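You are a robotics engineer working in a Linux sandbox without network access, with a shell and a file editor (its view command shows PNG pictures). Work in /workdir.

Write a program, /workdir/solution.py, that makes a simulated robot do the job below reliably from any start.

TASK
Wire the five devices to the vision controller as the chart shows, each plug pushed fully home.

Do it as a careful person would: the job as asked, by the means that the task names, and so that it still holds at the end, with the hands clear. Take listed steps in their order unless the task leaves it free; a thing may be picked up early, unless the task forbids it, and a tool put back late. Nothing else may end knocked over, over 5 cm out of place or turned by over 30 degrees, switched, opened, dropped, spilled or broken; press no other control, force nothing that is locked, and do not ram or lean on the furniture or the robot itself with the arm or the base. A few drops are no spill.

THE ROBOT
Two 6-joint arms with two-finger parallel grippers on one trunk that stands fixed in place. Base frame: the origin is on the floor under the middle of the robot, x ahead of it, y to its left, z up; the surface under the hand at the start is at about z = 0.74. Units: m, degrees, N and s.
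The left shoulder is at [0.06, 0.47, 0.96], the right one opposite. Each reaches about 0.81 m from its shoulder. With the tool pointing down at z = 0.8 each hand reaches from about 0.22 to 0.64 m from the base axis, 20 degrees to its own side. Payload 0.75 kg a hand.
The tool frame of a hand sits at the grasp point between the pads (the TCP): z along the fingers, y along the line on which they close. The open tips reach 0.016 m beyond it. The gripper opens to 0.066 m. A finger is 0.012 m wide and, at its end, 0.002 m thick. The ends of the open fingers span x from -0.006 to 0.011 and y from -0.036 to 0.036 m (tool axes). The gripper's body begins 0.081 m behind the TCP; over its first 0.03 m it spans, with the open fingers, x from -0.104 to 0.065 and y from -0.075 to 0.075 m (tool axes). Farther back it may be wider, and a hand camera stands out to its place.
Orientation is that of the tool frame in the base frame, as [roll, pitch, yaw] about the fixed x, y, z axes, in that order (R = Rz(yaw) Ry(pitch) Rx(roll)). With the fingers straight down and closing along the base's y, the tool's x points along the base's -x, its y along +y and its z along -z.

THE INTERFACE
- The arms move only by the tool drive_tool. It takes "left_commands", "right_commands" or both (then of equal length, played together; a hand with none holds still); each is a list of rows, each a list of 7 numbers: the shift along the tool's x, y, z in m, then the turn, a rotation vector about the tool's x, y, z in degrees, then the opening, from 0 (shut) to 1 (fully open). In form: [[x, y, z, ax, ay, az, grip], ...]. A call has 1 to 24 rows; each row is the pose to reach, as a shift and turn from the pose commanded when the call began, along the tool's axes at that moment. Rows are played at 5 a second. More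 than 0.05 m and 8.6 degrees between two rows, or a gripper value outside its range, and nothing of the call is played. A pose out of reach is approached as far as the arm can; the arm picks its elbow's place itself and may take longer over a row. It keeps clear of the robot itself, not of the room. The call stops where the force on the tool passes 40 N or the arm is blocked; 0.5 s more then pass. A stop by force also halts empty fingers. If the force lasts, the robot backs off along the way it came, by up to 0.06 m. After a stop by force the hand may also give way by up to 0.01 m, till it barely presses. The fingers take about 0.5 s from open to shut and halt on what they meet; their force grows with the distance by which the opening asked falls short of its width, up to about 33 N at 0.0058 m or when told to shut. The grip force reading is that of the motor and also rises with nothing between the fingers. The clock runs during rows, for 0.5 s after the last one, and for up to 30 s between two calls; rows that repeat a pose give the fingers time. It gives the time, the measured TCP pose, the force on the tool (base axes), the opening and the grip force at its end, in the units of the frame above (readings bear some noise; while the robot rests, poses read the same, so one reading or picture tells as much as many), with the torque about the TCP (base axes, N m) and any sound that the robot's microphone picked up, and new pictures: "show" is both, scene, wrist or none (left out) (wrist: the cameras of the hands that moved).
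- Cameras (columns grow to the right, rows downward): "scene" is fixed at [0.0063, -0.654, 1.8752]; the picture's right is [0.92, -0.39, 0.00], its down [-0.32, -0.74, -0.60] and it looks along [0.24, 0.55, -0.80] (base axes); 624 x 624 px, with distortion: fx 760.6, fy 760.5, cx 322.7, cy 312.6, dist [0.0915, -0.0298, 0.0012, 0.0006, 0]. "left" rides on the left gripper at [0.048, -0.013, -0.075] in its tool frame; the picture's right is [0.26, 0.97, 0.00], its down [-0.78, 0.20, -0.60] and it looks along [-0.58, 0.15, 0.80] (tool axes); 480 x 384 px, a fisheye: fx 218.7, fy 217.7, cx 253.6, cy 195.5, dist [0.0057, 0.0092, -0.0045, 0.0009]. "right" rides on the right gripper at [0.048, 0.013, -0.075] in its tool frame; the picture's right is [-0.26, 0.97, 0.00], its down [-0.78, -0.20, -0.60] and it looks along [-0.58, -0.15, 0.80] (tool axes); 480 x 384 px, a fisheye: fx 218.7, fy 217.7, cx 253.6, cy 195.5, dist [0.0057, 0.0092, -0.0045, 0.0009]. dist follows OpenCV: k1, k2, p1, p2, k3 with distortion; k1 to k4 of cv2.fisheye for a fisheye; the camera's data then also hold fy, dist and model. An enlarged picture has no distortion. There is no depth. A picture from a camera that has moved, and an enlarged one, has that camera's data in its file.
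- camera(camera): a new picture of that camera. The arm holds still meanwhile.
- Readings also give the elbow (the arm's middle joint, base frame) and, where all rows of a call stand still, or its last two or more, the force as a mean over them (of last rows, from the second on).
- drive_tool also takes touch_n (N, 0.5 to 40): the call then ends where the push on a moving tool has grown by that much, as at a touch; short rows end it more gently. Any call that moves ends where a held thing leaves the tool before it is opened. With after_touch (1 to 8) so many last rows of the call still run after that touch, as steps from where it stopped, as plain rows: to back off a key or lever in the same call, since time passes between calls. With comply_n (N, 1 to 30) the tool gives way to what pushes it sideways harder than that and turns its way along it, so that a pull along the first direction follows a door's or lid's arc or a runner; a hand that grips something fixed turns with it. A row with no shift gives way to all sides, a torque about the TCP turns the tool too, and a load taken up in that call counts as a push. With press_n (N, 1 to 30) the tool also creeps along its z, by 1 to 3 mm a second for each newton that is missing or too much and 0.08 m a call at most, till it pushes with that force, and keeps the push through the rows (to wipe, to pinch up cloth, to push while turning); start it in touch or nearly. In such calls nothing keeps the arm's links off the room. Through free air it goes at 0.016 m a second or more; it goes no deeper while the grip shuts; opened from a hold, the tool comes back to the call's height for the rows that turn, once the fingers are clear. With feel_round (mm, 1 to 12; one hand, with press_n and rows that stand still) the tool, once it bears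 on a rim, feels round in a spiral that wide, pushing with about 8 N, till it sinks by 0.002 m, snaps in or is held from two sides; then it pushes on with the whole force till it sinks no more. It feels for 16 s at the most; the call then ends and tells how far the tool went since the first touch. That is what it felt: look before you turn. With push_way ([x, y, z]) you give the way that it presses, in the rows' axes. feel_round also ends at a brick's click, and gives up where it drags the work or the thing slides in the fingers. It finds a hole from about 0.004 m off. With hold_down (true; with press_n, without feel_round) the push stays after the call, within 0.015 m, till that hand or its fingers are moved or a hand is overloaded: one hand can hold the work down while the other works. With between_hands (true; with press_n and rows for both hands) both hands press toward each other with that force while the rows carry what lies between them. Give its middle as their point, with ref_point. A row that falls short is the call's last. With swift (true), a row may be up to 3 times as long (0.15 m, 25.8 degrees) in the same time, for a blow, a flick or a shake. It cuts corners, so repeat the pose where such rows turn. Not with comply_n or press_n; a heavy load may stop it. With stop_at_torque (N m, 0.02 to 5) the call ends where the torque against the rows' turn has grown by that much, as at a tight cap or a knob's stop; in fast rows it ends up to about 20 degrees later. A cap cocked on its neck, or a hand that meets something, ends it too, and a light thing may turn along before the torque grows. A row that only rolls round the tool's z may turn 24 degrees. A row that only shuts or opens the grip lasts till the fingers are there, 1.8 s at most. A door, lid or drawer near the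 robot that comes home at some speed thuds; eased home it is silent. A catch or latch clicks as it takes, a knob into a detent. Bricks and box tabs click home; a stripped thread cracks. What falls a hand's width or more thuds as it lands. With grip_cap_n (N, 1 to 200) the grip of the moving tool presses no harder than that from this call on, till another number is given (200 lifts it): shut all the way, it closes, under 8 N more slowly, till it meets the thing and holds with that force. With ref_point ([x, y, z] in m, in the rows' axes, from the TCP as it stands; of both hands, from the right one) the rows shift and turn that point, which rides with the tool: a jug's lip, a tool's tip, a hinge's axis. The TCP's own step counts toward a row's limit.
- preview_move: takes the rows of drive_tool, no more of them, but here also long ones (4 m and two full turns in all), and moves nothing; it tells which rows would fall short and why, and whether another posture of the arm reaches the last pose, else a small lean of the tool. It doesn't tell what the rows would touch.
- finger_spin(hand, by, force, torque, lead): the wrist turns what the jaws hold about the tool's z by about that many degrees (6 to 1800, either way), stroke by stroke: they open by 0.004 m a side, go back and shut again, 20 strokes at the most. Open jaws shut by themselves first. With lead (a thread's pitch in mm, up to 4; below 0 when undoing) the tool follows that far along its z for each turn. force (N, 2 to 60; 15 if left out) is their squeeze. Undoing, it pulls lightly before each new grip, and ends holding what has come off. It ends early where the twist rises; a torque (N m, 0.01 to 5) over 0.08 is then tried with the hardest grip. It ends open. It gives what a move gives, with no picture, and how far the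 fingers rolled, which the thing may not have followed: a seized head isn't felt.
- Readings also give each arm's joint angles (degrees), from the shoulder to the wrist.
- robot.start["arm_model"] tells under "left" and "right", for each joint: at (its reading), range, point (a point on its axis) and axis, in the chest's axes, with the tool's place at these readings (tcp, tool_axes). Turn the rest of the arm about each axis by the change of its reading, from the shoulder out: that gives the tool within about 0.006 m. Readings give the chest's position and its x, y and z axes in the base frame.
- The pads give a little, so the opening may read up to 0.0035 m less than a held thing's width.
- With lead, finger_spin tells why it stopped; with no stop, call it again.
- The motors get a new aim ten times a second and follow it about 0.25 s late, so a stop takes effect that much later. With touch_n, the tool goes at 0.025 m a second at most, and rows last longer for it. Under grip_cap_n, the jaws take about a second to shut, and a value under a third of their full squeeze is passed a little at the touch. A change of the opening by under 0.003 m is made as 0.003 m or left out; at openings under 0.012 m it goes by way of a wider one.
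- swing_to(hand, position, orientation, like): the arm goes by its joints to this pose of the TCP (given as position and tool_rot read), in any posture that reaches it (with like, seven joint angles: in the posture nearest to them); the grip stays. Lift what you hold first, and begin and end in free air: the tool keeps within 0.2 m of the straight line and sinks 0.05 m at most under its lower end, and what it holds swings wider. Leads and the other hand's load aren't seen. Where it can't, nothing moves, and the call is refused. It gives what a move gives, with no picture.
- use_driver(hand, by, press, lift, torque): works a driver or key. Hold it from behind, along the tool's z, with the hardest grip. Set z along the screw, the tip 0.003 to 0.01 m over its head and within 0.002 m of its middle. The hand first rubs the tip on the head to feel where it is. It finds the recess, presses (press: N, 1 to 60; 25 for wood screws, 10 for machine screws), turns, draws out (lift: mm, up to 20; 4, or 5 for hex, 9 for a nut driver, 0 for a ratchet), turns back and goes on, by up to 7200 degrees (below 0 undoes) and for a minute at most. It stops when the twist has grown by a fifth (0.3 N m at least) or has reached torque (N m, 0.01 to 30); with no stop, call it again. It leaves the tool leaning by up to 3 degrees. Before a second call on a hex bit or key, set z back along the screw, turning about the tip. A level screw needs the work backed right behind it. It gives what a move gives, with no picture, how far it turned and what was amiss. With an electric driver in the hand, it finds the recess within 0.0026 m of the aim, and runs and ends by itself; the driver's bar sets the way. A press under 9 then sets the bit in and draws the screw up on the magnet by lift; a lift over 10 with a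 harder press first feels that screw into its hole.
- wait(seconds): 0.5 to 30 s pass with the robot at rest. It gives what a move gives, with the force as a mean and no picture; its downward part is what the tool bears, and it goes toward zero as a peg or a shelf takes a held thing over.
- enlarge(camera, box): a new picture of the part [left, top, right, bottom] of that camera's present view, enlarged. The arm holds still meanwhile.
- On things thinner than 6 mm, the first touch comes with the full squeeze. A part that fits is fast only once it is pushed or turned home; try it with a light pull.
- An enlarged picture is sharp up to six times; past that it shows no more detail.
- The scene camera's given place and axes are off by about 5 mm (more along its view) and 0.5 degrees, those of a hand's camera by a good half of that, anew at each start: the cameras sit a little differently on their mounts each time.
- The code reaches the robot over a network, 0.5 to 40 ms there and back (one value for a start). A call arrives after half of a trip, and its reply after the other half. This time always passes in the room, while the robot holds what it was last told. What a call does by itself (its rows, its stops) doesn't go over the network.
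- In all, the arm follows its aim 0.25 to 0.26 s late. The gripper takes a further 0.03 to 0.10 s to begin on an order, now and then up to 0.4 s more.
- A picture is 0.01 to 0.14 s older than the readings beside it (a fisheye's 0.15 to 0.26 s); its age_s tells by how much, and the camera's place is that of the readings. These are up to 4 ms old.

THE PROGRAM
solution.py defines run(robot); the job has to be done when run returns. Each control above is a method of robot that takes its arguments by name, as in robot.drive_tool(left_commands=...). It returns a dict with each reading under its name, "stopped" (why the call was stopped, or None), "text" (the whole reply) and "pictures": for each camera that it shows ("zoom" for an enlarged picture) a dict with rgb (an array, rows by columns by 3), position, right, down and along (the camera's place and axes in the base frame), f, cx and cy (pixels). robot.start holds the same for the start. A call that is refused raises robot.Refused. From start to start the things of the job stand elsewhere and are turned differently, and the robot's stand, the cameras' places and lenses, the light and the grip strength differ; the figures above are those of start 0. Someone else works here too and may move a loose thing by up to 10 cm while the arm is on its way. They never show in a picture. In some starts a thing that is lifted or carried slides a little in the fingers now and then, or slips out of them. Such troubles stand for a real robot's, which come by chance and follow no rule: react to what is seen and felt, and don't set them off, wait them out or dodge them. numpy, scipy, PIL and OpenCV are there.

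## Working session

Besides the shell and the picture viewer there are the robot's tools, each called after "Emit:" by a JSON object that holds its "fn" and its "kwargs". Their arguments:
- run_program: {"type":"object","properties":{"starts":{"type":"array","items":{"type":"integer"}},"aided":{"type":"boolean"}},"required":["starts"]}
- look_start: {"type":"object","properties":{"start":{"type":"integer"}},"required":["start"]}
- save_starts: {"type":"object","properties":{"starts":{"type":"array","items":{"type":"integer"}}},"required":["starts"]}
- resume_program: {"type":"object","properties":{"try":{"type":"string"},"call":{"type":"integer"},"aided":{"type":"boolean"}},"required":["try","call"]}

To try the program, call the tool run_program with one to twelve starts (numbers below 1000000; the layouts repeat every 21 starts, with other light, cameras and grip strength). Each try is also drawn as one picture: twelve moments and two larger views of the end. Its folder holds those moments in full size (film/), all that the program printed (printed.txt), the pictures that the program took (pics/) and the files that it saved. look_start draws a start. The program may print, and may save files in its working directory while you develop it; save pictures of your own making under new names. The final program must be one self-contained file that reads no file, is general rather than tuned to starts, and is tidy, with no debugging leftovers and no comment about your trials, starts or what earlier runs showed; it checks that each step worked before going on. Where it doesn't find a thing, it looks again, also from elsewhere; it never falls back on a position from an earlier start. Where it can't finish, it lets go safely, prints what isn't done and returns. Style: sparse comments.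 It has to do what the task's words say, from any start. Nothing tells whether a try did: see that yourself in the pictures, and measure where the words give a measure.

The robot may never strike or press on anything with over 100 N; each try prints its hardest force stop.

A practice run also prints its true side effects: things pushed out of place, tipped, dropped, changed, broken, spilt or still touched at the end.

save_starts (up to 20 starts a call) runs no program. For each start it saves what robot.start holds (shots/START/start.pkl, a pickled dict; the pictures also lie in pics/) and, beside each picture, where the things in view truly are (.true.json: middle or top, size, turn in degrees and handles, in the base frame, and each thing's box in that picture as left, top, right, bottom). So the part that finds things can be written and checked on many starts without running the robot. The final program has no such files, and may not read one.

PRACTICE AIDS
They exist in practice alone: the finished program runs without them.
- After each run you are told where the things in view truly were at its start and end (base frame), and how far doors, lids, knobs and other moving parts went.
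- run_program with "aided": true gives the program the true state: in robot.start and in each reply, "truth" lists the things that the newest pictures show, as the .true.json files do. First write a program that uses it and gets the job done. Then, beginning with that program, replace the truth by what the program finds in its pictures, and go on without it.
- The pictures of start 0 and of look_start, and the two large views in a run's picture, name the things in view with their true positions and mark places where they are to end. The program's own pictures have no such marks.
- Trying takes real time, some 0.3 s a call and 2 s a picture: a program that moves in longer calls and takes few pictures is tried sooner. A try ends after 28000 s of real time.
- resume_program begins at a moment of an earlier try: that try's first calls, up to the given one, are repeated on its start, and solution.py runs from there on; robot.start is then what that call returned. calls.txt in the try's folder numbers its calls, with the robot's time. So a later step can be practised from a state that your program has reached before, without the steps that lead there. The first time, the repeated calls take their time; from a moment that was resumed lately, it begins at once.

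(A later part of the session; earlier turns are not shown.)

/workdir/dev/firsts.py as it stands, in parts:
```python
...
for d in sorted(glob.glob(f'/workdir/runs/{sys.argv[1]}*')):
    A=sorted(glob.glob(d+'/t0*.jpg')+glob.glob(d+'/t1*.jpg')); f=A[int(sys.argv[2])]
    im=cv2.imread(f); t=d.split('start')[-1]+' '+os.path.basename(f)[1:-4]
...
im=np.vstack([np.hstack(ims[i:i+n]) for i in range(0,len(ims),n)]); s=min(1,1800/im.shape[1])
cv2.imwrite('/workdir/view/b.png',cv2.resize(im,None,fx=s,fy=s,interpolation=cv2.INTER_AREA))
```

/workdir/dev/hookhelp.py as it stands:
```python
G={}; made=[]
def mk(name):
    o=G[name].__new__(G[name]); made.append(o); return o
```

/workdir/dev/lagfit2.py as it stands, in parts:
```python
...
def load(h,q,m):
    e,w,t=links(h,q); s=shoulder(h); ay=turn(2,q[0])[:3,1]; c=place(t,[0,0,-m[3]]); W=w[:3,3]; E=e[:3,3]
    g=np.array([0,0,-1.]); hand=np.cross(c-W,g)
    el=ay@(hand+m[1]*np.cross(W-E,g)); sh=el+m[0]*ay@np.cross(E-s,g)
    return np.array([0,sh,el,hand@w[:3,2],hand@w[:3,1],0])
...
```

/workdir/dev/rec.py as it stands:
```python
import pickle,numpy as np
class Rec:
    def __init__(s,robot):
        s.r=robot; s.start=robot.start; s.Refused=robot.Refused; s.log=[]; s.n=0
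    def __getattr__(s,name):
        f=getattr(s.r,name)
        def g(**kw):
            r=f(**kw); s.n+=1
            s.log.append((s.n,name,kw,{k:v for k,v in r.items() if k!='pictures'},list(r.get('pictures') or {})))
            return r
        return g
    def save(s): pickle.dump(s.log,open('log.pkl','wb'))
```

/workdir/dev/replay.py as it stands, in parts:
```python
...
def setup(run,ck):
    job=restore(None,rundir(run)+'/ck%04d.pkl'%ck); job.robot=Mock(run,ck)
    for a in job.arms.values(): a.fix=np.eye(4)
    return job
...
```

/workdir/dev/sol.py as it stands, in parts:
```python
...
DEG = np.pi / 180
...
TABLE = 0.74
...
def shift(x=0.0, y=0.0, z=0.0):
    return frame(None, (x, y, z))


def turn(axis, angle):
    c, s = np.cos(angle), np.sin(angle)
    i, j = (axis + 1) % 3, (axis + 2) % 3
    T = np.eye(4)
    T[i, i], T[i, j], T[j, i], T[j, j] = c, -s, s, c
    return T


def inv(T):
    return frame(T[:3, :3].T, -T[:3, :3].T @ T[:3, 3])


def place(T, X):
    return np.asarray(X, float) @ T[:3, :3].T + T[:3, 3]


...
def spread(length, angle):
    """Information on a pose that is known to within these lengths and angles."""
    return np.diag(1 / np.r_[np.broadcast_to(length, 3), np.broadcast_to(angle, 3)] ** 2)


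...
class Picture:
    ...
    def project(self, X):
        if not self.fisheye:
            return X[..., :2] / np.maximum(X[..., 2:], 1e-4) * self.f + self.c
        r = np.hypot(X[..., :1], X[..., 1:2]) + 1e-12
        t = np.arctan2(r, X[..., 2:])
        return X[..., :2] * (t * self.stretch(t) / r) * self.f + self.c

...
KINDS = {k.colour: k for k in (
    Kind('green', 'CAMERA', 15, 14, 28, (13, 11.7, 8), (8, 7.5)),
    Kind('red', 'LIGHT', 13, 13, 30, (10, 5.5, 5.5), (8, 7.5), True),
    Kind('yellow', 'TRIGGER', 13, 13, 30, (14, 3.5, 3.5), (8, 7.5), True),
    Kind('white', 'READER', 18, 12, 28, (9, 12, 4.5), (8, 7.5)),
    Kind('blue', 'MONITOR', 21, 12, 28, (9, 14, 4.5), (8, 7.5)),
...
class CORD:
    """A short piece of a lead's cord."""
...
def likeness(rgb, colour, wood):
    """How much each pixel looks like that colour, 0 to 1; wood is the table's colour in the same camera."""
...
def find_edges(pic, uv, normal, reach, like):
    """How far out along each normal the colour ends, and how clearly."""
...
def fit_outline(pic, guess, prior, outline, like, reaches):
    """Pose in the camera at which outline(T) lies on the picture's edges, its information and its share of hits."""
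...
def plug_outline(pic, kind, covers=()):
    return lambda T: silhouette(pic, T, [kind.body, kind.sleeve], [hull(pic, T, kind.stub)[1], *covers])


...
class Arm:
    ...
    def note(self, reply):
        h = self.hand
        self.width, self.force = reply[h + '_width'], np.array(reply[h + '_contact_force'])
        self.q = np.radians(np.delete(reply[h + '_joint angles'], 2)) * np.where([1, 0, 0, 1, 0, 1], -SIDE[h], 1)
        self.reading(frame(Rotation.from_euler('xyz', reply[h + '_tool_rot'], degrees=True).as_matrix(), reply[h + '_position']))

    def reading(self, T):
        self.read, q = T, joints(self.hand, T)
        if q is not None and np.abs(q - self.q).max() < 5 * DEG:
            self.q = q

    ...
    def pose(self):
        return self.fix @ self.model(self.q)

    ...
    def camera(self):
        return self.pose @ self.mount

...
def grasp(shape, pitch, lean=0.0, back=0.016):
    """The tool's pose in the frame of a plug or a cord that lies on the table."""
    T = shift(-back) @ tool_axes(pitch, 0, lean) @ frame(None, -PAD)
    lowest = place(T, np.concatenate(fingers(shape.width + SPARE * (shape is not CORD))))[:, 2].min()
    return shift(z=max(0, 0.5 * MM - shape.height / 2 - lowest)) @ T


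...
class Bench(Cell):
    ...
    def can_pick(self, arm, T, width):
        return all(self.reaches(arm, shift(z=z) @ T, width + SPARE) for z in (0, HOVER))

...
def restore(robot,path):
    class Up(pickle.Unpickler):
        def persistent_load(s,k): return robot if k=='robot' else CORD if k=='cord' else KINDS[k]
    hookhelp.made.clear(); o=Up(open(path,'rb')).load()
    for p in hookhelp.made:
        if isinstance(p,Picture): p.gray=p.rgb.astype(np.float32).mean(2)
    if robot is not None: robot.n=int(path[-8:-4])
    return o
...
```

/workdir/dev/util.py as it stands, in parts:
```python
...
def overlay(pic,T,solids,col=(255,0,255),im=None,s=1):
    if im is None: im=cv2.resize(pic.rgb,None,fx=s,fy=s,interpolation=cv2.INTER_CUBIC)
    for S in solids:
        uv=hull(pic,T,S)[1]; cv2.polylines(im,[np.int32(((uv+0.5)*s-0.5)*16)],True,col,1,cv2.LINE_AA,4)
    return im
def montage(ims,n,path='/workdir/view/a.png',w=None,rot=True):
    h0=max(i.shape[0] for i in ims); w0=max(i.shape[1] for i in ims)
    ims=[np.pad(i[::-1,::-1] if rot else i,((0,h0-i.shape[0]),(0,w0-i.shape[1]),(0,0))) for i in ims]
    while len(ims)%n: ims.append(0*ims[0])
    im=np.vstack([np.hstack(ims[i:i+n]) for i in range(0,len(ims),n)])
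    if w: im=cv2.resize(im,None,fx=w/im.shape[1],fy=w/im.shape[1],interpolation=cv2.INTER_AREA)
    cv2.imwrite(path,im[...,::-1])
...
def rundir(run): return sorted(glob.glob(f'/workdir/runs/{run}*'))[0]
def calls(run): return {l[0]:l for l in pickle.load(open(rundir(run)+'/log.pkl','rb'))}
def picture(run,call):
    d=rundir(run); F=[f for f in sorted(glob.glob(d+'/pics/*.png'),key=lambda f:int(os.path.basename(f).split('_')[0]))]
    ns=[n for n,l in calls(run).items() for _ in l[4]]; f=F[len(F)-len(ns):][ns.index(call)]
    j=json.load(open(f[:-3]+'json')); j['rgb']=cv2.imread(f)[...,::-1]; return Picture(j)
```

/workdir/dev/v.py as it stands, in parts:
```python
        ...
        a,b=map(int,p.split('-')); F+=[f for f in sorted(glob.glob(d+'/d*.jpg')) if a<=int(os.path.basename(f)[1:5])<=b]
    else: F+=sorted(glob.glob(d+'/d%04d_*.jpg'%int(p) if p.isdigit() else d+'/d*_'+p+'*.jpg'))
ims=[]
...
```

View /workdir/view/a.png

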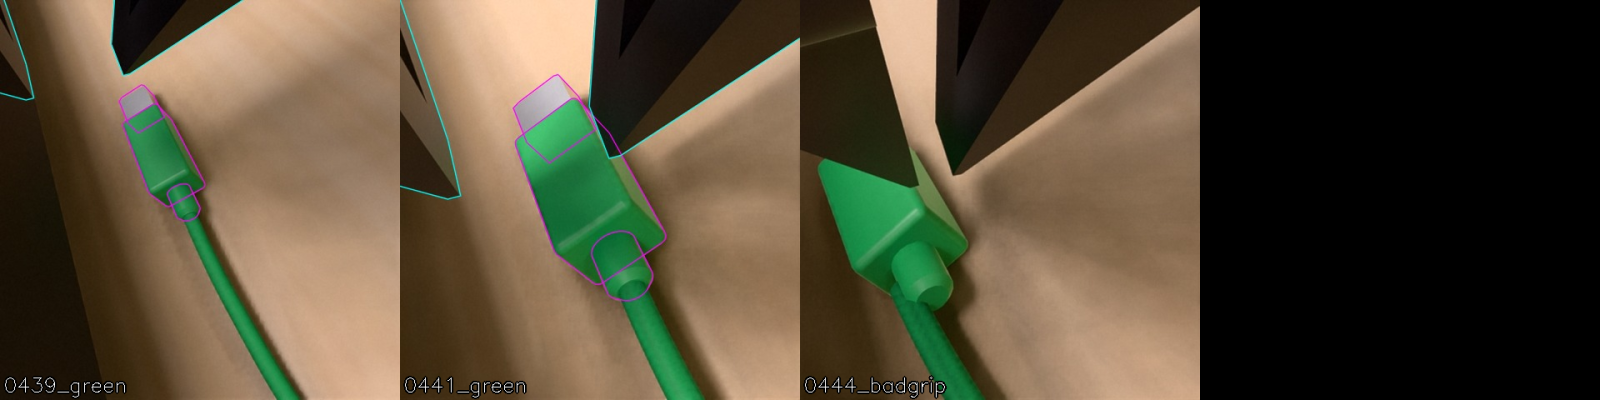

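```bash
cd /workdir; python3 - <<'E'
import json,glob
for s in range(20):
    seen={}
    for f in glob.glob(f'shots/{s}/pics/*.true.json'):
        for t in json.load(open(f))['things']:
            if 'centre' in t: seen[(t['name'],tuple(t['centre']))]=t
    out=f'{s:2d} '
    for c in ('green','yellow','blue','red','white'):
        L=[t for (n,p),t in seen.items() if n==c+' lead']
        out+=c[0]+':'+' '.join('(%3d %4d)'%(p[0]*1000,p[1]*1000) for (n,p),t in sorted(seen.items()) if n==c+' plug').ljust(21)+('m%3d '%(1000*min(q[0] for q in L[0]['corners'])) if L else '     ')
    print(out)
E
```

```text
 0 g:(185   74) (229   70)m189 y:(291   37) (330   57)m212 b:(305  197) (348  201)m308 r:(373 -124) (407 -151)m260 w:(381   65) (407  100)m369 
 1 g:(208 -106) (251 -114)m210 y:(204   60) (247   51)m215 b:(291  137) (334  141)m295 r:(323   -3) (363  -21)m282 w:(458   80) (501   80)m463 
 2 g:(294   50) (338   52)m299 y:(195  131) (236  120)m209 b:(325  158) (363  179)m330 r:(372 -120) (449  -61)m393 w:(392   97) (433  103)m393 
 3 g:(194  -82) (236  -67)m208 y:(303  -13) (340   10)m226 b:(410   25) (453   34)m411 r:(462 -198) (505 -210)m460 w:(451  -40) (493  -53)m458 
 4 g:(332    2) (370  -17)m259 y:(212  197) (255  205)m214 b:(317   77) (358   90)m316 r:(433   26) (476    3)m398 w:(448  128) (484  152)m379 
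 5 g:(221  -77) (265  -84)m224 y:(189   93) (232   82)m201 b:(319   12) (365   26)m324 r:(383  -60) (427  -61)m388 w:(449   15) (479   43)m334 
 6 g:(239  -66) (279  -85)m188 y:(200  109) (243  115)m203 b:(306   83) (350   87)m311 r:(352  -68) (388  -93)m259 w:(432   59) (468   82)m364 
 7 g:(206 -120) (247 -134)m195 y:(204  138) (245  123)m218 b:(396   13) (437   30)m361 r:(307  -13) (350  -18)m310 w:(436  104) (479   98)m444 
 8 g:(212  -84) (257  -81)m221 y:(308   -7) (349  -23)m322 b:(283   56) (322   76)m246 r:(367 -147) (395 -157)m286 w:(444   46) (474   76)m335 
 9 g:(251 -128) (295 -128)m257 y:(324   12) (367    6)m334 b:(320  127) (356  151)m245 r:(372 -208) (415 -201)m382 w:(451   88) (494   83)m453 
10 g:(246 -160) (289 -154)m255 y:(289    3) (332   -2)m216 b:(302  141) (346  139)m309 r:(367 -217) (412 -232)m243 w:(451    9) (487   32)m382 
11 g:(188  -88) (232  -86)m195 y:(353   17) (393   34)m299 b:(237    7) (281   22)m239 r:(451 -143) (494 -137)m456 w:(404  113) (435  144)m271 
12 g:(267  -70) (305  -93)m187 y:(328  -19) (360   11)m205 b:(322  135) (357  161)m229 r:(408 -186) (445 -209)m321 w:(437  -27) (474   -3)m368 
13 g:(220 -144) (264 -149)m224 y:(233  148) (272  167)m189 b:(320  157) (360  174)m295 r:(396 -146) (440 -146)m402 w:(408  -15) (451   -6)m410 
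14 g:(250  -87) (290  -70)m264 y:(231  155) (275  157)m236 b:(345   63) (387   51)m356 r:(434   46) (473   30)m382 w:(444  161) (486  174)m439 
15 g:(263  -22) (302  -41)m219 y:(339   31) (379   50)m270 b:(292  115) (334  115)m299 r:(407  -63) (434  -97)m235 w:(427   70) (464   93)m348 
16 g:(364  -73) (406  -58)m276 y:(205   68) (249   46)m209 b:(288   14) (329   27)m259 r:(390 -219) (433 -209)m339 w:(445   46) (488   40)m453 
17 g:(232  -84) (274  -72)m244 y:(222    6) (268    2)m233 b:(278   86) (323   78)m284 r:(434 -132) (478 -129)m441 w:(354   13) (391   33)m313 
18 g:(201  -94) (244  -89)m206 y:(189   25) (232   24)m196 b:(280   42) (317   65)m286 r:(349  -99) (390 -116)m308 w:(380   42) (417   62)m335 
19 g:(230 -167) (274 -163)m238 y:(319  209) (363  214)m323 b:(269  -17) (309  -34)m282 r:(406 -171) (449 -180)m408 w:(459  196) (498  216)m412 
```

```bash
cd /workdir; cat > dev/pickmaps.py <<'E'
# pickmaps.py run start:call ...
import sys,glob,cv2,numpy as np,os
ims=[]
for a in sys.argv[2:]:
    s,c=a.split(':'); d=glob.glob(f'/workdir/runs/{sys.argv[1]}_start{s}')[0]
    A=sorted(glob.glob(d+'/t0*.jpg')+glob.glob(d+'/t1*.jpg')); f=min(A,key=lambda f:abs(int(os.path.basename(f)[1:5])-int(c)))
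    im=cv2.imread(f); t=s+' '+os.path.basename(f)[1:-4]
    cv2.putText(im,t,(4,400),0,1,(0,0,0),5); cv2.putText(im,t,(4,400),0,1,(255,255,255),2); ims.append(im)
n=2 if len(ims)<9 else 3
while len(ims)%n: ims.append(0*ims[0])
im=np.vstack([np.hstack(ims[i:i+n]) for i in range(0,len(ims),n)]); s=min(1,(1500 if n==2 else 1950)/im.shape[1])
cv2.imwrite('/workdir/view/b.png',cv2.resize(im,None,fx=s,fy=s,interpolation=cv2.INTER_AREA))
E
python3 dev/pickmaps.py 017 0:353 0:399 0:759 1:395 1:437 3:444 4:434 4:596 5:410 6:406 6:453 7:529 7:592 8:394 8:453
```

```text
(no output)
```

View /workdir/view/b.png

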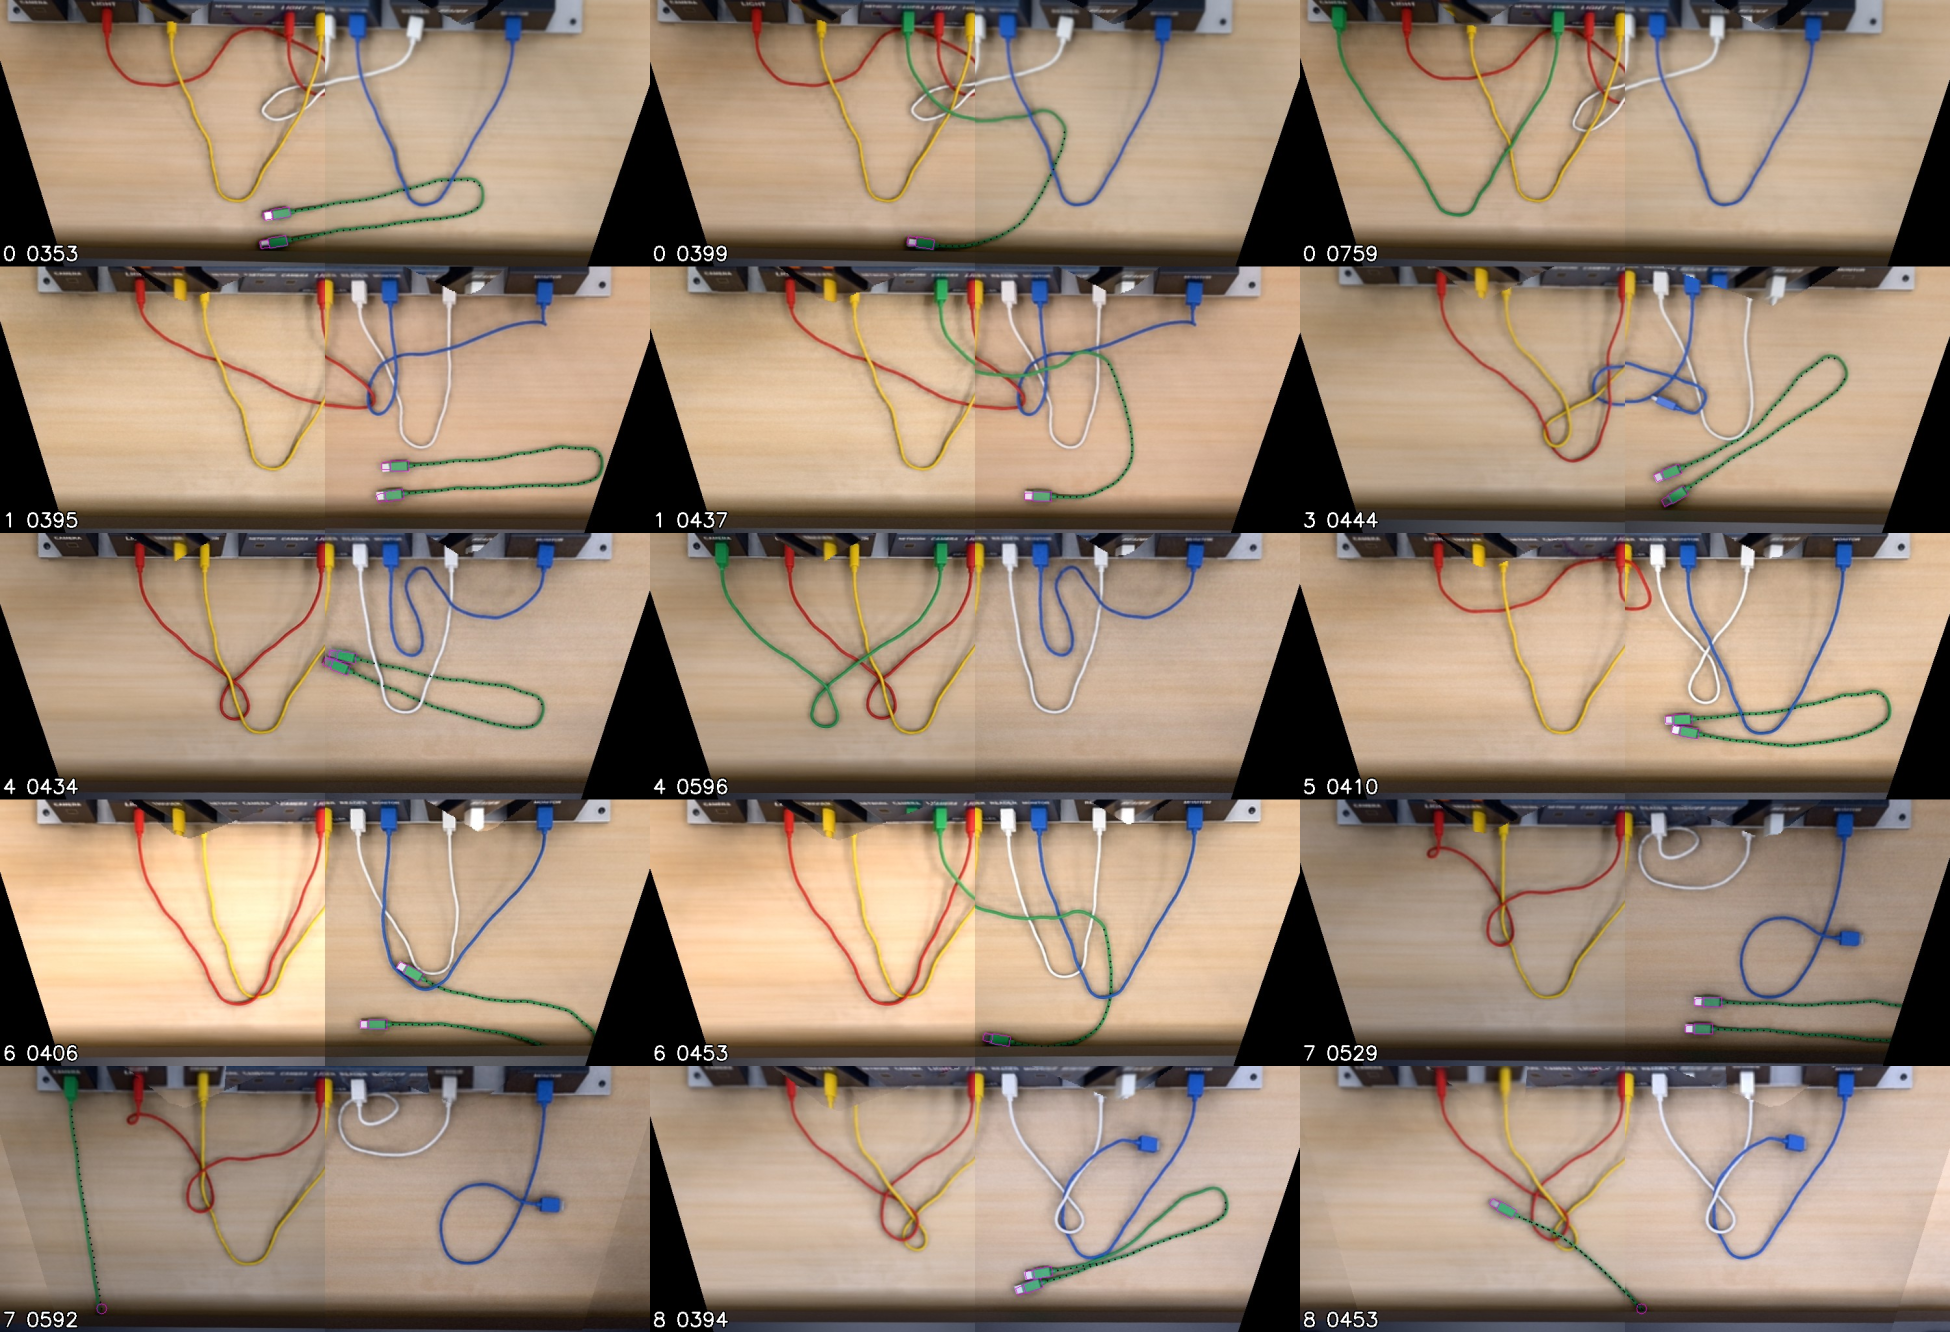

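```bash
cd /workdir/dev; cat > t16.py <<'E'
from replay import *
job=setup('017_start1',433)
for name,shape,back in (('cord',CORD,0),('green',KINDS['green'],0.016)):
  for y,hd in ((-0.12,90),(0.1,-90),(0.1,90)):
    for arm in job.arms.values():
        print(name,'y',y,'hd',hd,arm.hand)
        for lean in (0,10,20,30,40):
            row=[]
            for pitch in (-30,-15,0,15,30):
                best=None
                for x in np.arange(0.26,0.15,-0.003):
                    T=shift(x,y,TABLE+shape.height/2)@turn(2,hd*DEG)@grasp(shape,pitch*DEG,lean*DEG*np.sign(hd),back)
                    if job.can_pick(arm,T,shape.width): best=x
                row.append('%4d'%(best*1000) if best else '   -')
            if any('-' not in r for r in row): print('   lean',lean,*row)
E
python3 t16.py; grep -h STOP ../runs/01[5-7]*/log.txt | cut -c1-250 | awk '{$1="";print}' | sort | uniq -c | sort -rn | head -20
```

```text
cord y -0.12 hd 90 left
   lean 10  254  251    -    -    -
   lean 20  239  226    -    -    -
   lean 30  223  199    -    -    -
   lean 40  205    -    -    -    -
cord y -0.12 hd 90 right
   lean 10  257  251  239  251  254
   lean 20  245  232  205  217  239
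   lean 30  229  202  199  199  220
   lean 40  214  199  199  199  199
cord y 0.1 hd -90 left
   lean 10  254  251  229  248  251
   lean 20  242  226  205  214  236
   lean 30  226  202  199  199  217
   lean 40  208  202  199  199  196
cord y 0.1 hd -90 right
   lean 10  257  254    -    -    -
   lean 20  245  226    -    -    -
   lean 30  229  199    -    -    -
   lean 40  211  199    -    -    -
cord y 0.1 hd 90 left
   lean 10  254  251  229  248  254
   lean 20  242  229  205  211  239
   lean 30  226  199  199  202  214
   lean 40  208  199  199  202  202
cord y 0.1 hd 90 right
   lean 10    -    -    -  251  254
   lean 20    -    -    -  211  239
   lean 30    -    -    -  202  214
   lean 40    -    -    -    -  199
green y -0.12 hd 90 left
   lean 10  254  251    -    -    -
   lean 20  239  217    -    -    -
   lean 30  223    -    -    -    -
   lean 40  202    -    -    -    -
green y -0.12 hd 90 right
   lean 10  257  251  229  251  254
   lean 20  245  220  211  211  239
   lean 30  229  205  205  202  211
   lean 40  208  205  202  202  202
green y 0.1 hd -90 left
   lean 10  254  251  223  248  251
   lean 20  242  217  211  211  236
   lean 30  223  205  205  202  208
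   lean 40  205  205  202  202  199
green y 0.1 hd -90 right
   lean 10  257  254    -    -    -
   lean 20  245  217    -    -    -
   lean 30  226  205    -    -    -
   lean 40  202    -    -    -    -
green y 0.1 hd 90 left
   lean 10  254  251  223  248  254
   lean 20  242  220  211  211  236
   lean 30  223  202  205  205  208
   lean 40  199  202  202  205  205
green y 0.1 hd 90 right
   lean 10    -    -  223  248  254
   lean 20    -    -    -  214  236
   lean 30    -    -    -  205  208
   lean 40    -    -    -  205  202
      1  STOP right stopped in row 6 (right hand): the force on the tool passed its limit at 40 N (the readings are from after the stop); the commanded pose is now the measured one []
      1  STOP right stopped in row 4 (right hand): the held thing left the tool; the commanded pose is now the measured one []
      1  STOP right stopped in row 4 (right hand): the force on the tool passed its limit at 40 N (the readings are from after the stop); the commanded pose is now the measured one []
      1  STOP right stopped in row 1 (right hand): the force on the tool passed its limit at 40 N (the readings are from after the stop); the commanded pose is now the measured one []
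      1  STOP left stopped in row 2 (left hand): the force on the tool passed its limit at 40 N (the readings are from after the stop); the commanded pose is now the measured one []
      1  STOP left stopped in row 1 (left hand): the force on the tool passed its limit at 40 N (the readings are from after the stop); the commanded pose is now the measured one []
```

```bash
cd /workdir/dev; cat > t17.py <<'E'
from replay import *
ims=[]
for run,ck,ns in (('017_start1',433,(439,441)),('017_start3',540,(546,548)),('017_start7',586,(594,596)),('017_start0',395,(401,403))):
    job=setup(run,ck); C=calls(run)
    k=[n for n in C if C[n][1]=='enlarge' and n>=ns[0]][:2]
    for n in k:
        pic=picture(run,n); arm=job.arms[C[n][2]['camera']]
        last=max(m for m in C if m<n and 'left_position' in C[m][3]); arm.note(C[last][3]); arm.reading(pic.pose@inv(arm.rated_mount))
        im=np.clip(pic.rgb.astype(float)**0.6*9.2,0,255).astype(np.uint8)
        for (x,z),col in (((0.175,0.833),(255,0,0)),((0.175,0.80),(0,255,0)),((0.175,0.78),(0,255,255)),((0.175,0.76),(255,255,0)),((0.175,0.74),(255,0,255)),((0.14,0.74),(255,255,255))):
            X=place(inv(arm.camera),np.c_[np.full(200,x),np.linspace(-0.5,0.6,200),np.full(200,z)]); X=X[X[:,2]>0.01]
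            for u in pic.project(X):
                if abs(u).max()<2000: cv2.circle(im,tuple(map(int,u)),2,col,-1)
        print(run,n,arm.camera[:3,3]); ims.append(im)
montage(ims,4,w=1800)
E
python3 t17.py
```

```text
017_start1 439 [ 0.23 -0.18  0.87]
017_start1 441 [ 0.22 -0.18  0.83]Traceback (most recent call last):
  File "/workdir/dev/t17.py", line 4, in <module>
    job=setup(run,ck); C=calls(run)
  File "/workdir/dev/replay.py", line 21, in setup
    job=restore(None,rundir(run)+'/ck%04d.pkl'%ck); job.robot=Mock(run,ck)
  File "/workdir/dev/sol.py", line 1740, in restore
    hookhelp.made.clear(); o=Up(open(path,'rb')).load()
                                ~~~~^^^^^^^^^^^
FileNotFoundError: [Errno 2] No such file or directory: '/workdir/runs/017_start3/ck0540.pkl'
```

View /workdir/view/a.png

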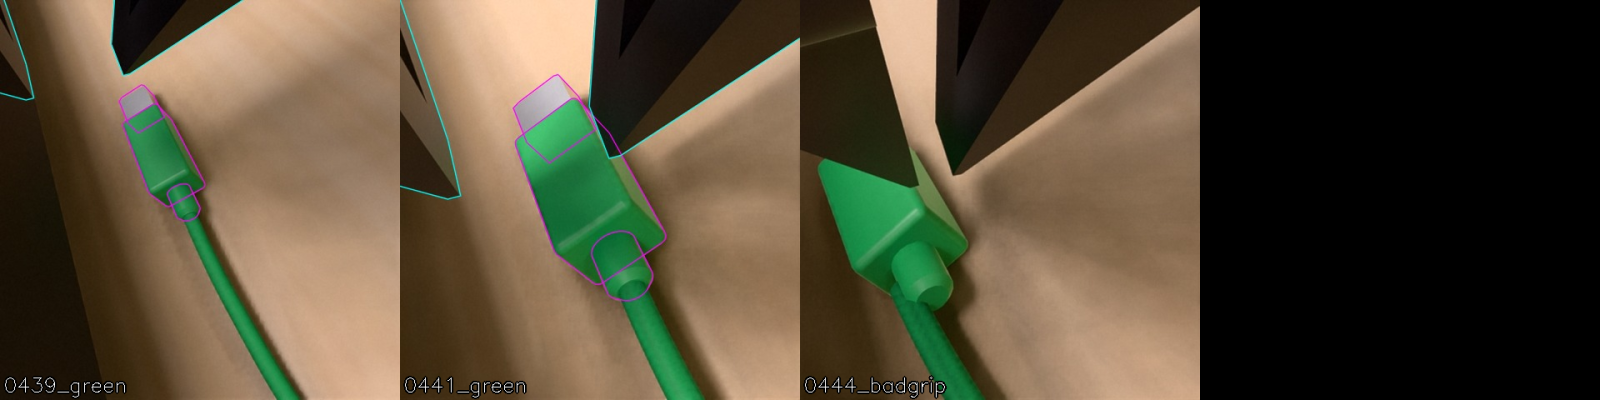

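```bash
cd /workdir/dev; cat >> util.py <<'E'
def ckbefore(run,n): return max(c for c in (int(f[-8:-4]) for f in glob.glob(rundir(run)+'/ck*.pkl')) if c<=n)
def at_call(run,n,C=None):
    """job, arm and picture as they were at this enlarge call"""
    job=restore(None,rundir(run)+'/ck%04d.pkl'%ckbefore(run,n)); C=C or calls(run)
    pic=picture(run,n); arm=job.arms[C[n][2]['camera']]; arm.fix=np.eye(4); arm.parked=False
    last=max(m for m in C if m<n and 'left_position' in C[m][3]); arm.note(C[last][3]); arm.reading(pic.pose@inv(arm.rated_mount))
    return job,arm,pic
E
cat > t17.py <<'E'
from replay import *
ims=[]
for run,ns in (('017_start1',439),('017_start3',545),('017_start7',593),('017_start0',400)):
    C=calls(run)
    for n in [n for n in C if C[n][1]=='enlarge' and n>=ns][:2]:
        job,arm,pic=at_call(run,n,C)
        im=np.clip(pic.rgb.astype(float)**0.6*9.2,0,255).astype(np.uint8)
        for (x,z),col in (((0.175,0.833),(255,0,0)),((0.175,0.80),(0,255,0)),((0.175,0.78),(0,255,255)),((0.175,0.76),(255,255,0)),((0.175,0.74),(255,0,255)),((0.14,0.74),(255,255,255))):
            X=place(inv(arm.camera),np.c_[np.full(200,x),np.linspace(-0.5,0.6,200),np.full(200,z)]); X=X[X[:,2]>0.01]
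            for u in pic.project(X):
                if abs(u).max()<2000: cv2.circle(im,tuple(map(int,u)),2,col,-1)
        print(run,n,arm.camera[:3,3]); ims.append(im)
montage(ims,4,w=1800)
E
python3 t17.py
```

```text
017_start1 439 [ 0.23 -0.18  0.87]
017_start1 441 [ 0.22 -0.18  0.83]
017_start3 549 [ 0.28 -0.1   0.85]
017_start3 553 [0.29 0.22 1.24]
017_start7 597 [0.28 0.36 0.85]
017_start7 599 [0.29 0.33 0.84]
017_start0 401 [ 0.26 -0.1   0.86]
017_start0 403 [ 0.28 -0.09  0.85]
```

View /workdir/view/a.png

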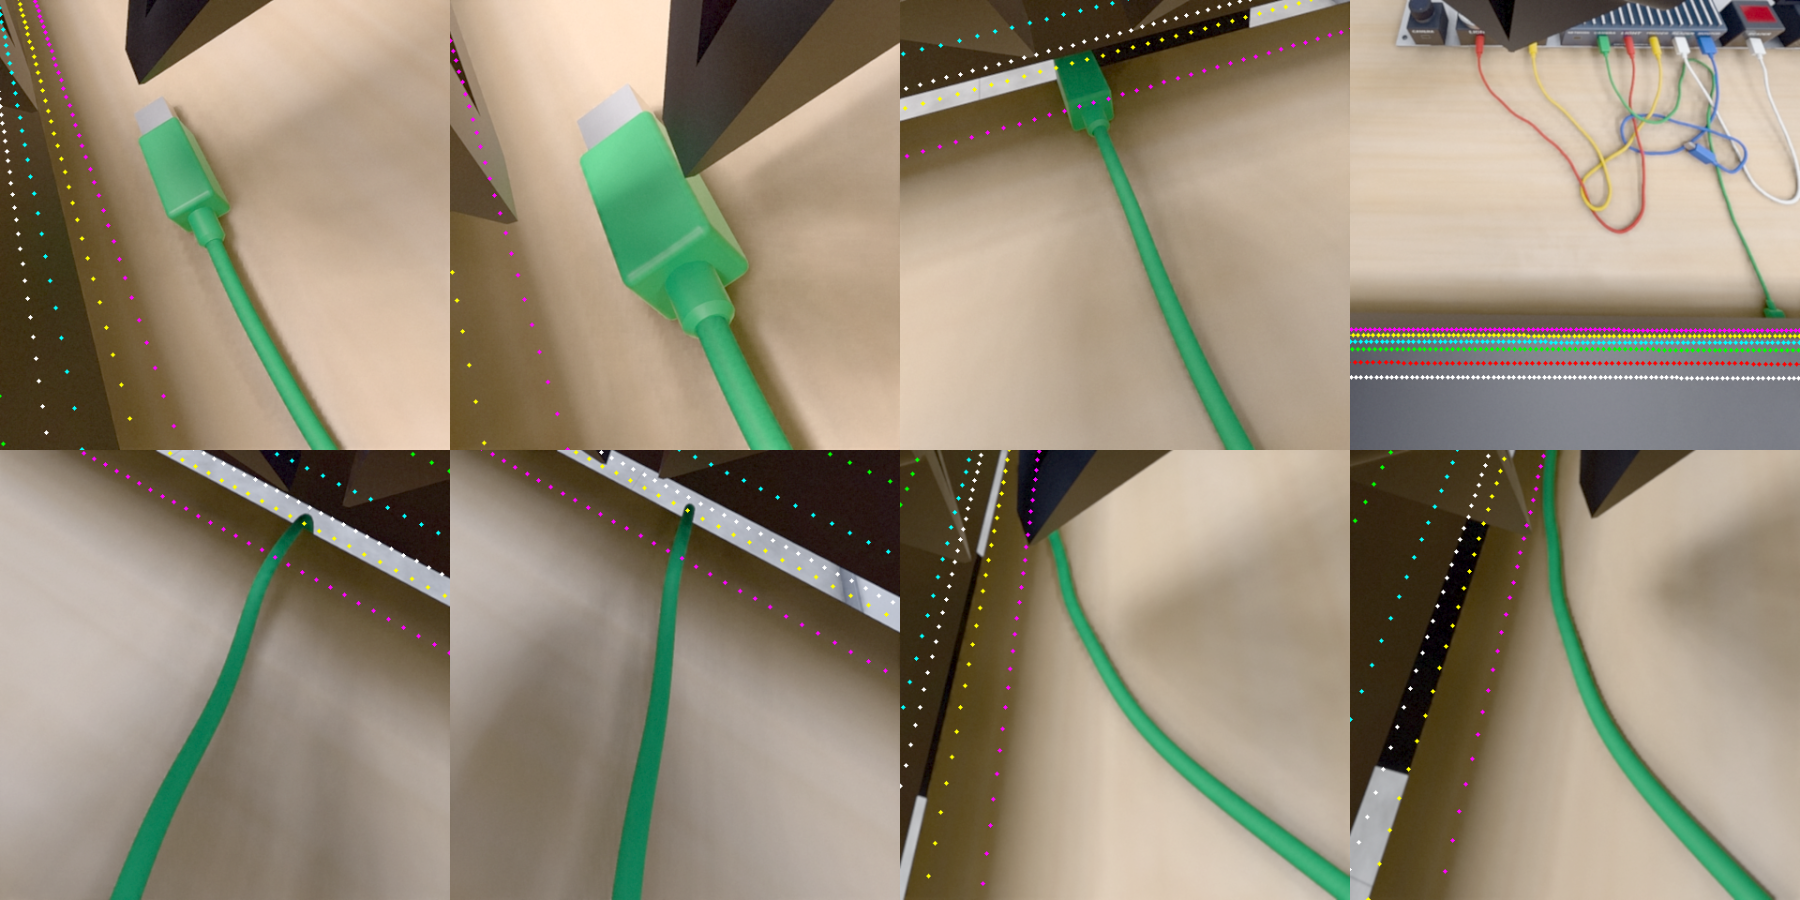

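```bash
cd /workdir; cat > dev/vv.py <<'E'
# vv.py run ncols start:pattern ...   (montage over several starts)
import sys,glob,cv2,numpy as np,os
n=int(sys.argv[2]); ims=[]
for a in sys.argv[3:]:
    s,p=a.split(':'); F=[]
    for d in sorted(glob.glob(f'/workdir/runs/{sys.argv[1]}_start{s}')):
        if '-' in p and p[0].isdigit():
            a,b=map(int,p.split('-')); F+=[f for f in sorted(glob.glob(d+'/d*.jpg')) if a<=int(os.path.basename(f)[1:5])<=b]
        else: F+=sorted(glob.glob(d+'/d%04d_*.jpg'%int(p) if p.isdigit() else d+'/d*_'+p+'*.jpg'))
    for f in F:
        im=cv2.imread(f); im=np.pad(im,((0,max(0,480-im.shape[0])),(0,max(0,480-im.shape[1])),(0,0))); im=cv2.resize(im,(480,480)); t=f.split('start')[1].split('/')[0]+':'+os.path.basename(f)[1:-4]
        cv2.putText(im,t,(4,470),0,1.1,(0,0,0),6); cv2.putText(im,t,(4,470),0,1.1,(255,255,255),2); ims.append(im)
print(len(ims)); ims=ims[:42]
while len(ims)%n: ims.append(0*ims[0])
im=np.vstack([np.hstack(ims[i:i+n]) for i in range(0,len(ims),n)]); s=min(1,min(1900,380*n)/im.shape[1])
cv2.imwrite('/workdir/view/a.png',cv2.resize(im,None,fx=s,fy=s,interpolation=cv2.INTER_AREA))
E
python3 dev/vv.py 017 7 '[135678]:blocked' '*:none' '*:nocord'
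```

```text
27
```

View /workdir/view/a.png

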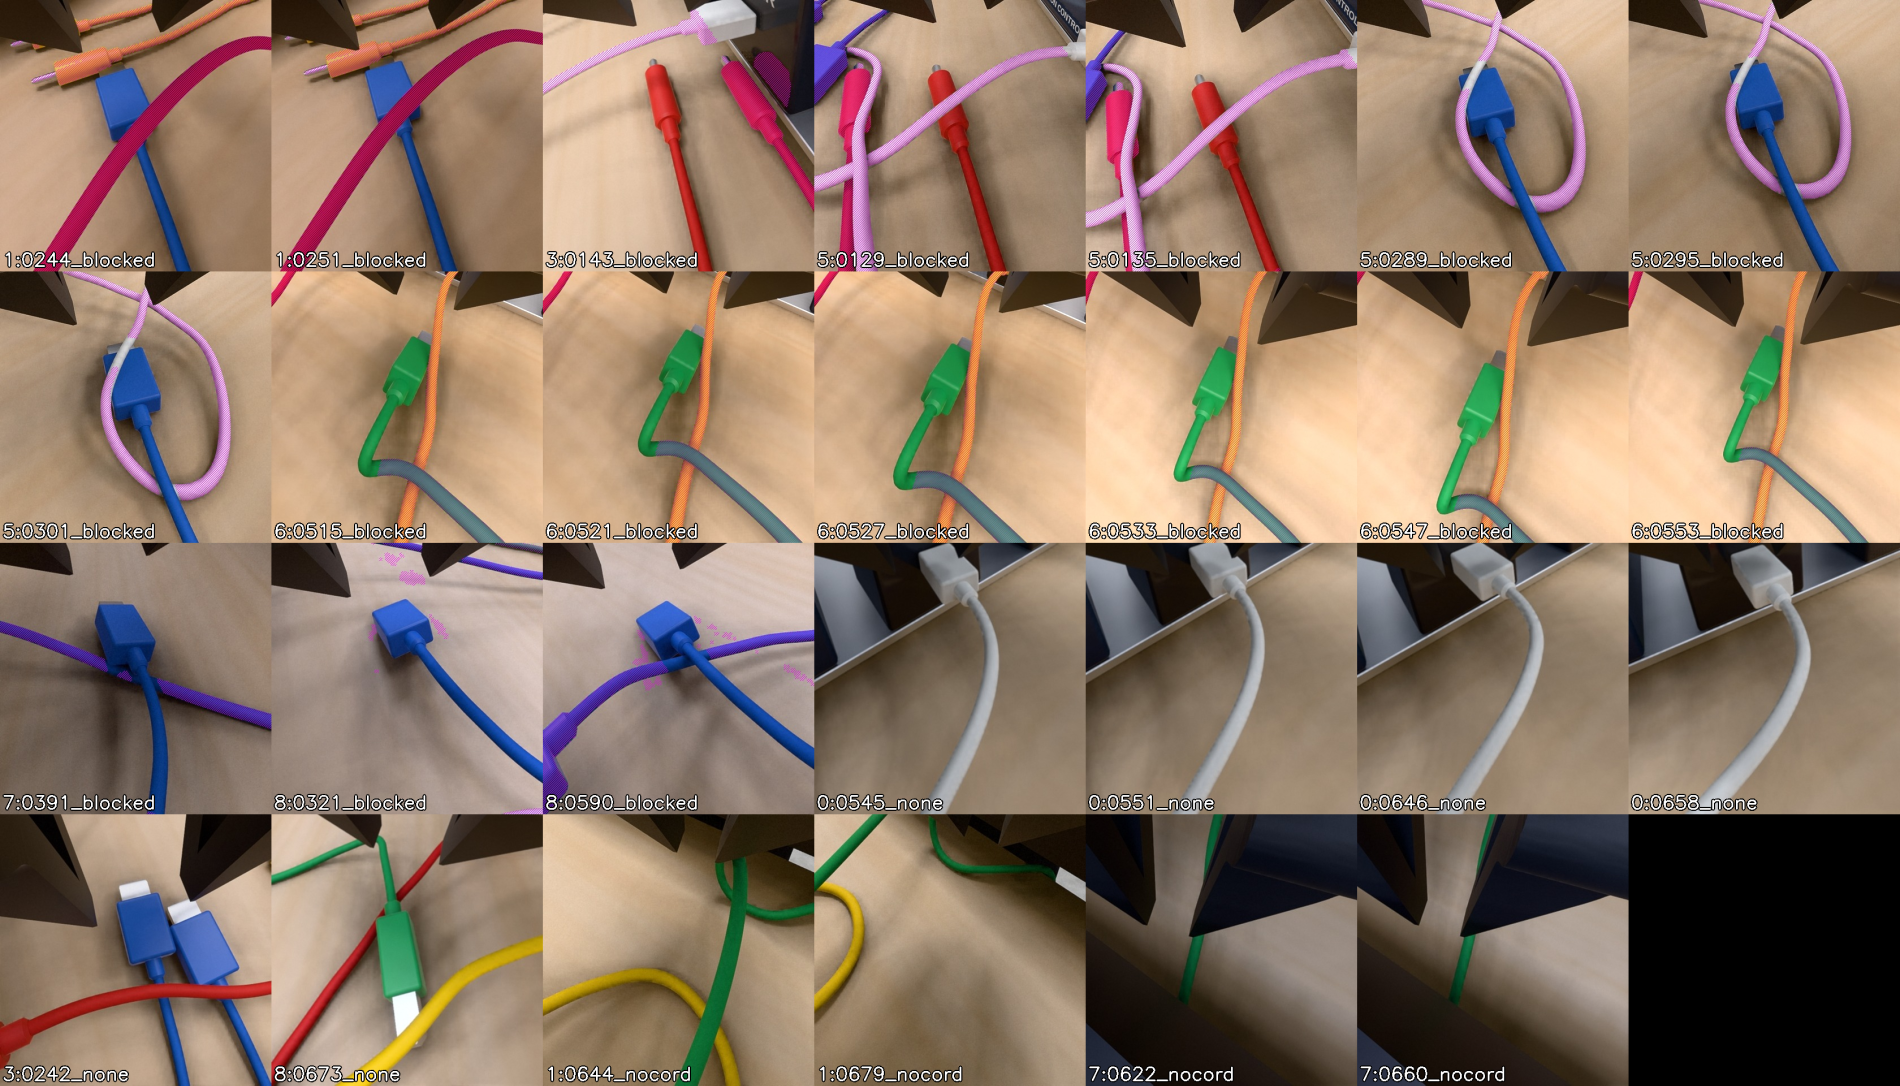

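```bash
cd /workdir; ls runs/017_start0 | grep -v -E '^(ck|d0|t0|k0)'; ls runs/017_start0/film; head -c 1200 runs/017_start0/printed.txt; ls runs/017*/k*green* | wc -l
```

```text
calls.txt
film
film.png
log.pkl
log.txt
pics
printed.txt
solution.py
00_0s.png
01_41s.png
02_85s.png
03_125s.png
04_188s.png
05_262s.png
06_332s.png
07_484s.png
08_667s.png
09_828s.png
10_976s.png
11_1095s.png
All ten plugs are home.
56
```

```bash
cd /workdir/dev; cat > t18.py <<'E'
from util import *
import sol,hookhelp
ims=[]
kind=KINDS['green']
for n,f in enumerate(sorted(glob.glob('/workdir/runs/017*/k*green.pkl'))):
    pic,camera,wood,covers,P=restore(None,f) if 0 else (lambda: (hookhelp.made.clear(),pickle.load(open(f,'rb')))[1])()
    pic.gray=pic.rgb.astype(np.float32).mean(2)
    out=[];im=pic.rgb.copy()
    for k,r in enumerate((0,90)):
        T=inv(camera)@P@turn(0,r*DEG); like=lambda v:likeness(v,'green',wood)
        T,_,share=fit_outline(pic,T,spread(0.006,np.array([15,10,10])*DEG),plug_outline(pic,kind,covers),like,(16,8,5,3,3))
        X,uv,normal,_=plug_outline(pic,kind,covers)(T); off,clear=find_edges(pic,uv,normal,6,like)
        out+=[np.minimum(abs(off),3).mean()]
        overlay(pic,T,[kind.pin],[(255,0,255),(0,255,255)][k],im)
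    c=pic.project(place(inv(camera)@P,[-0.008,0,0])).astype(int); c=np.clip(c,130,np.array(im.shape[1::-1])-130)
    im=np.ascontiguousarray(im[c[1]-130:c[1]+130,c[0]-130:c[0]+130][::-1,::-1])
    cv2.putText(im,'%s %s %.2f %.2f'%(f.split('start')[1][0],f.split('/k')[1][1:4],*out),(2,252),0,0.7,(0,0,0),2); ims.append(im)
montage(ims,9,w=1950,rot=False)
E
python3 t18.py
```

```text
(no output)
```

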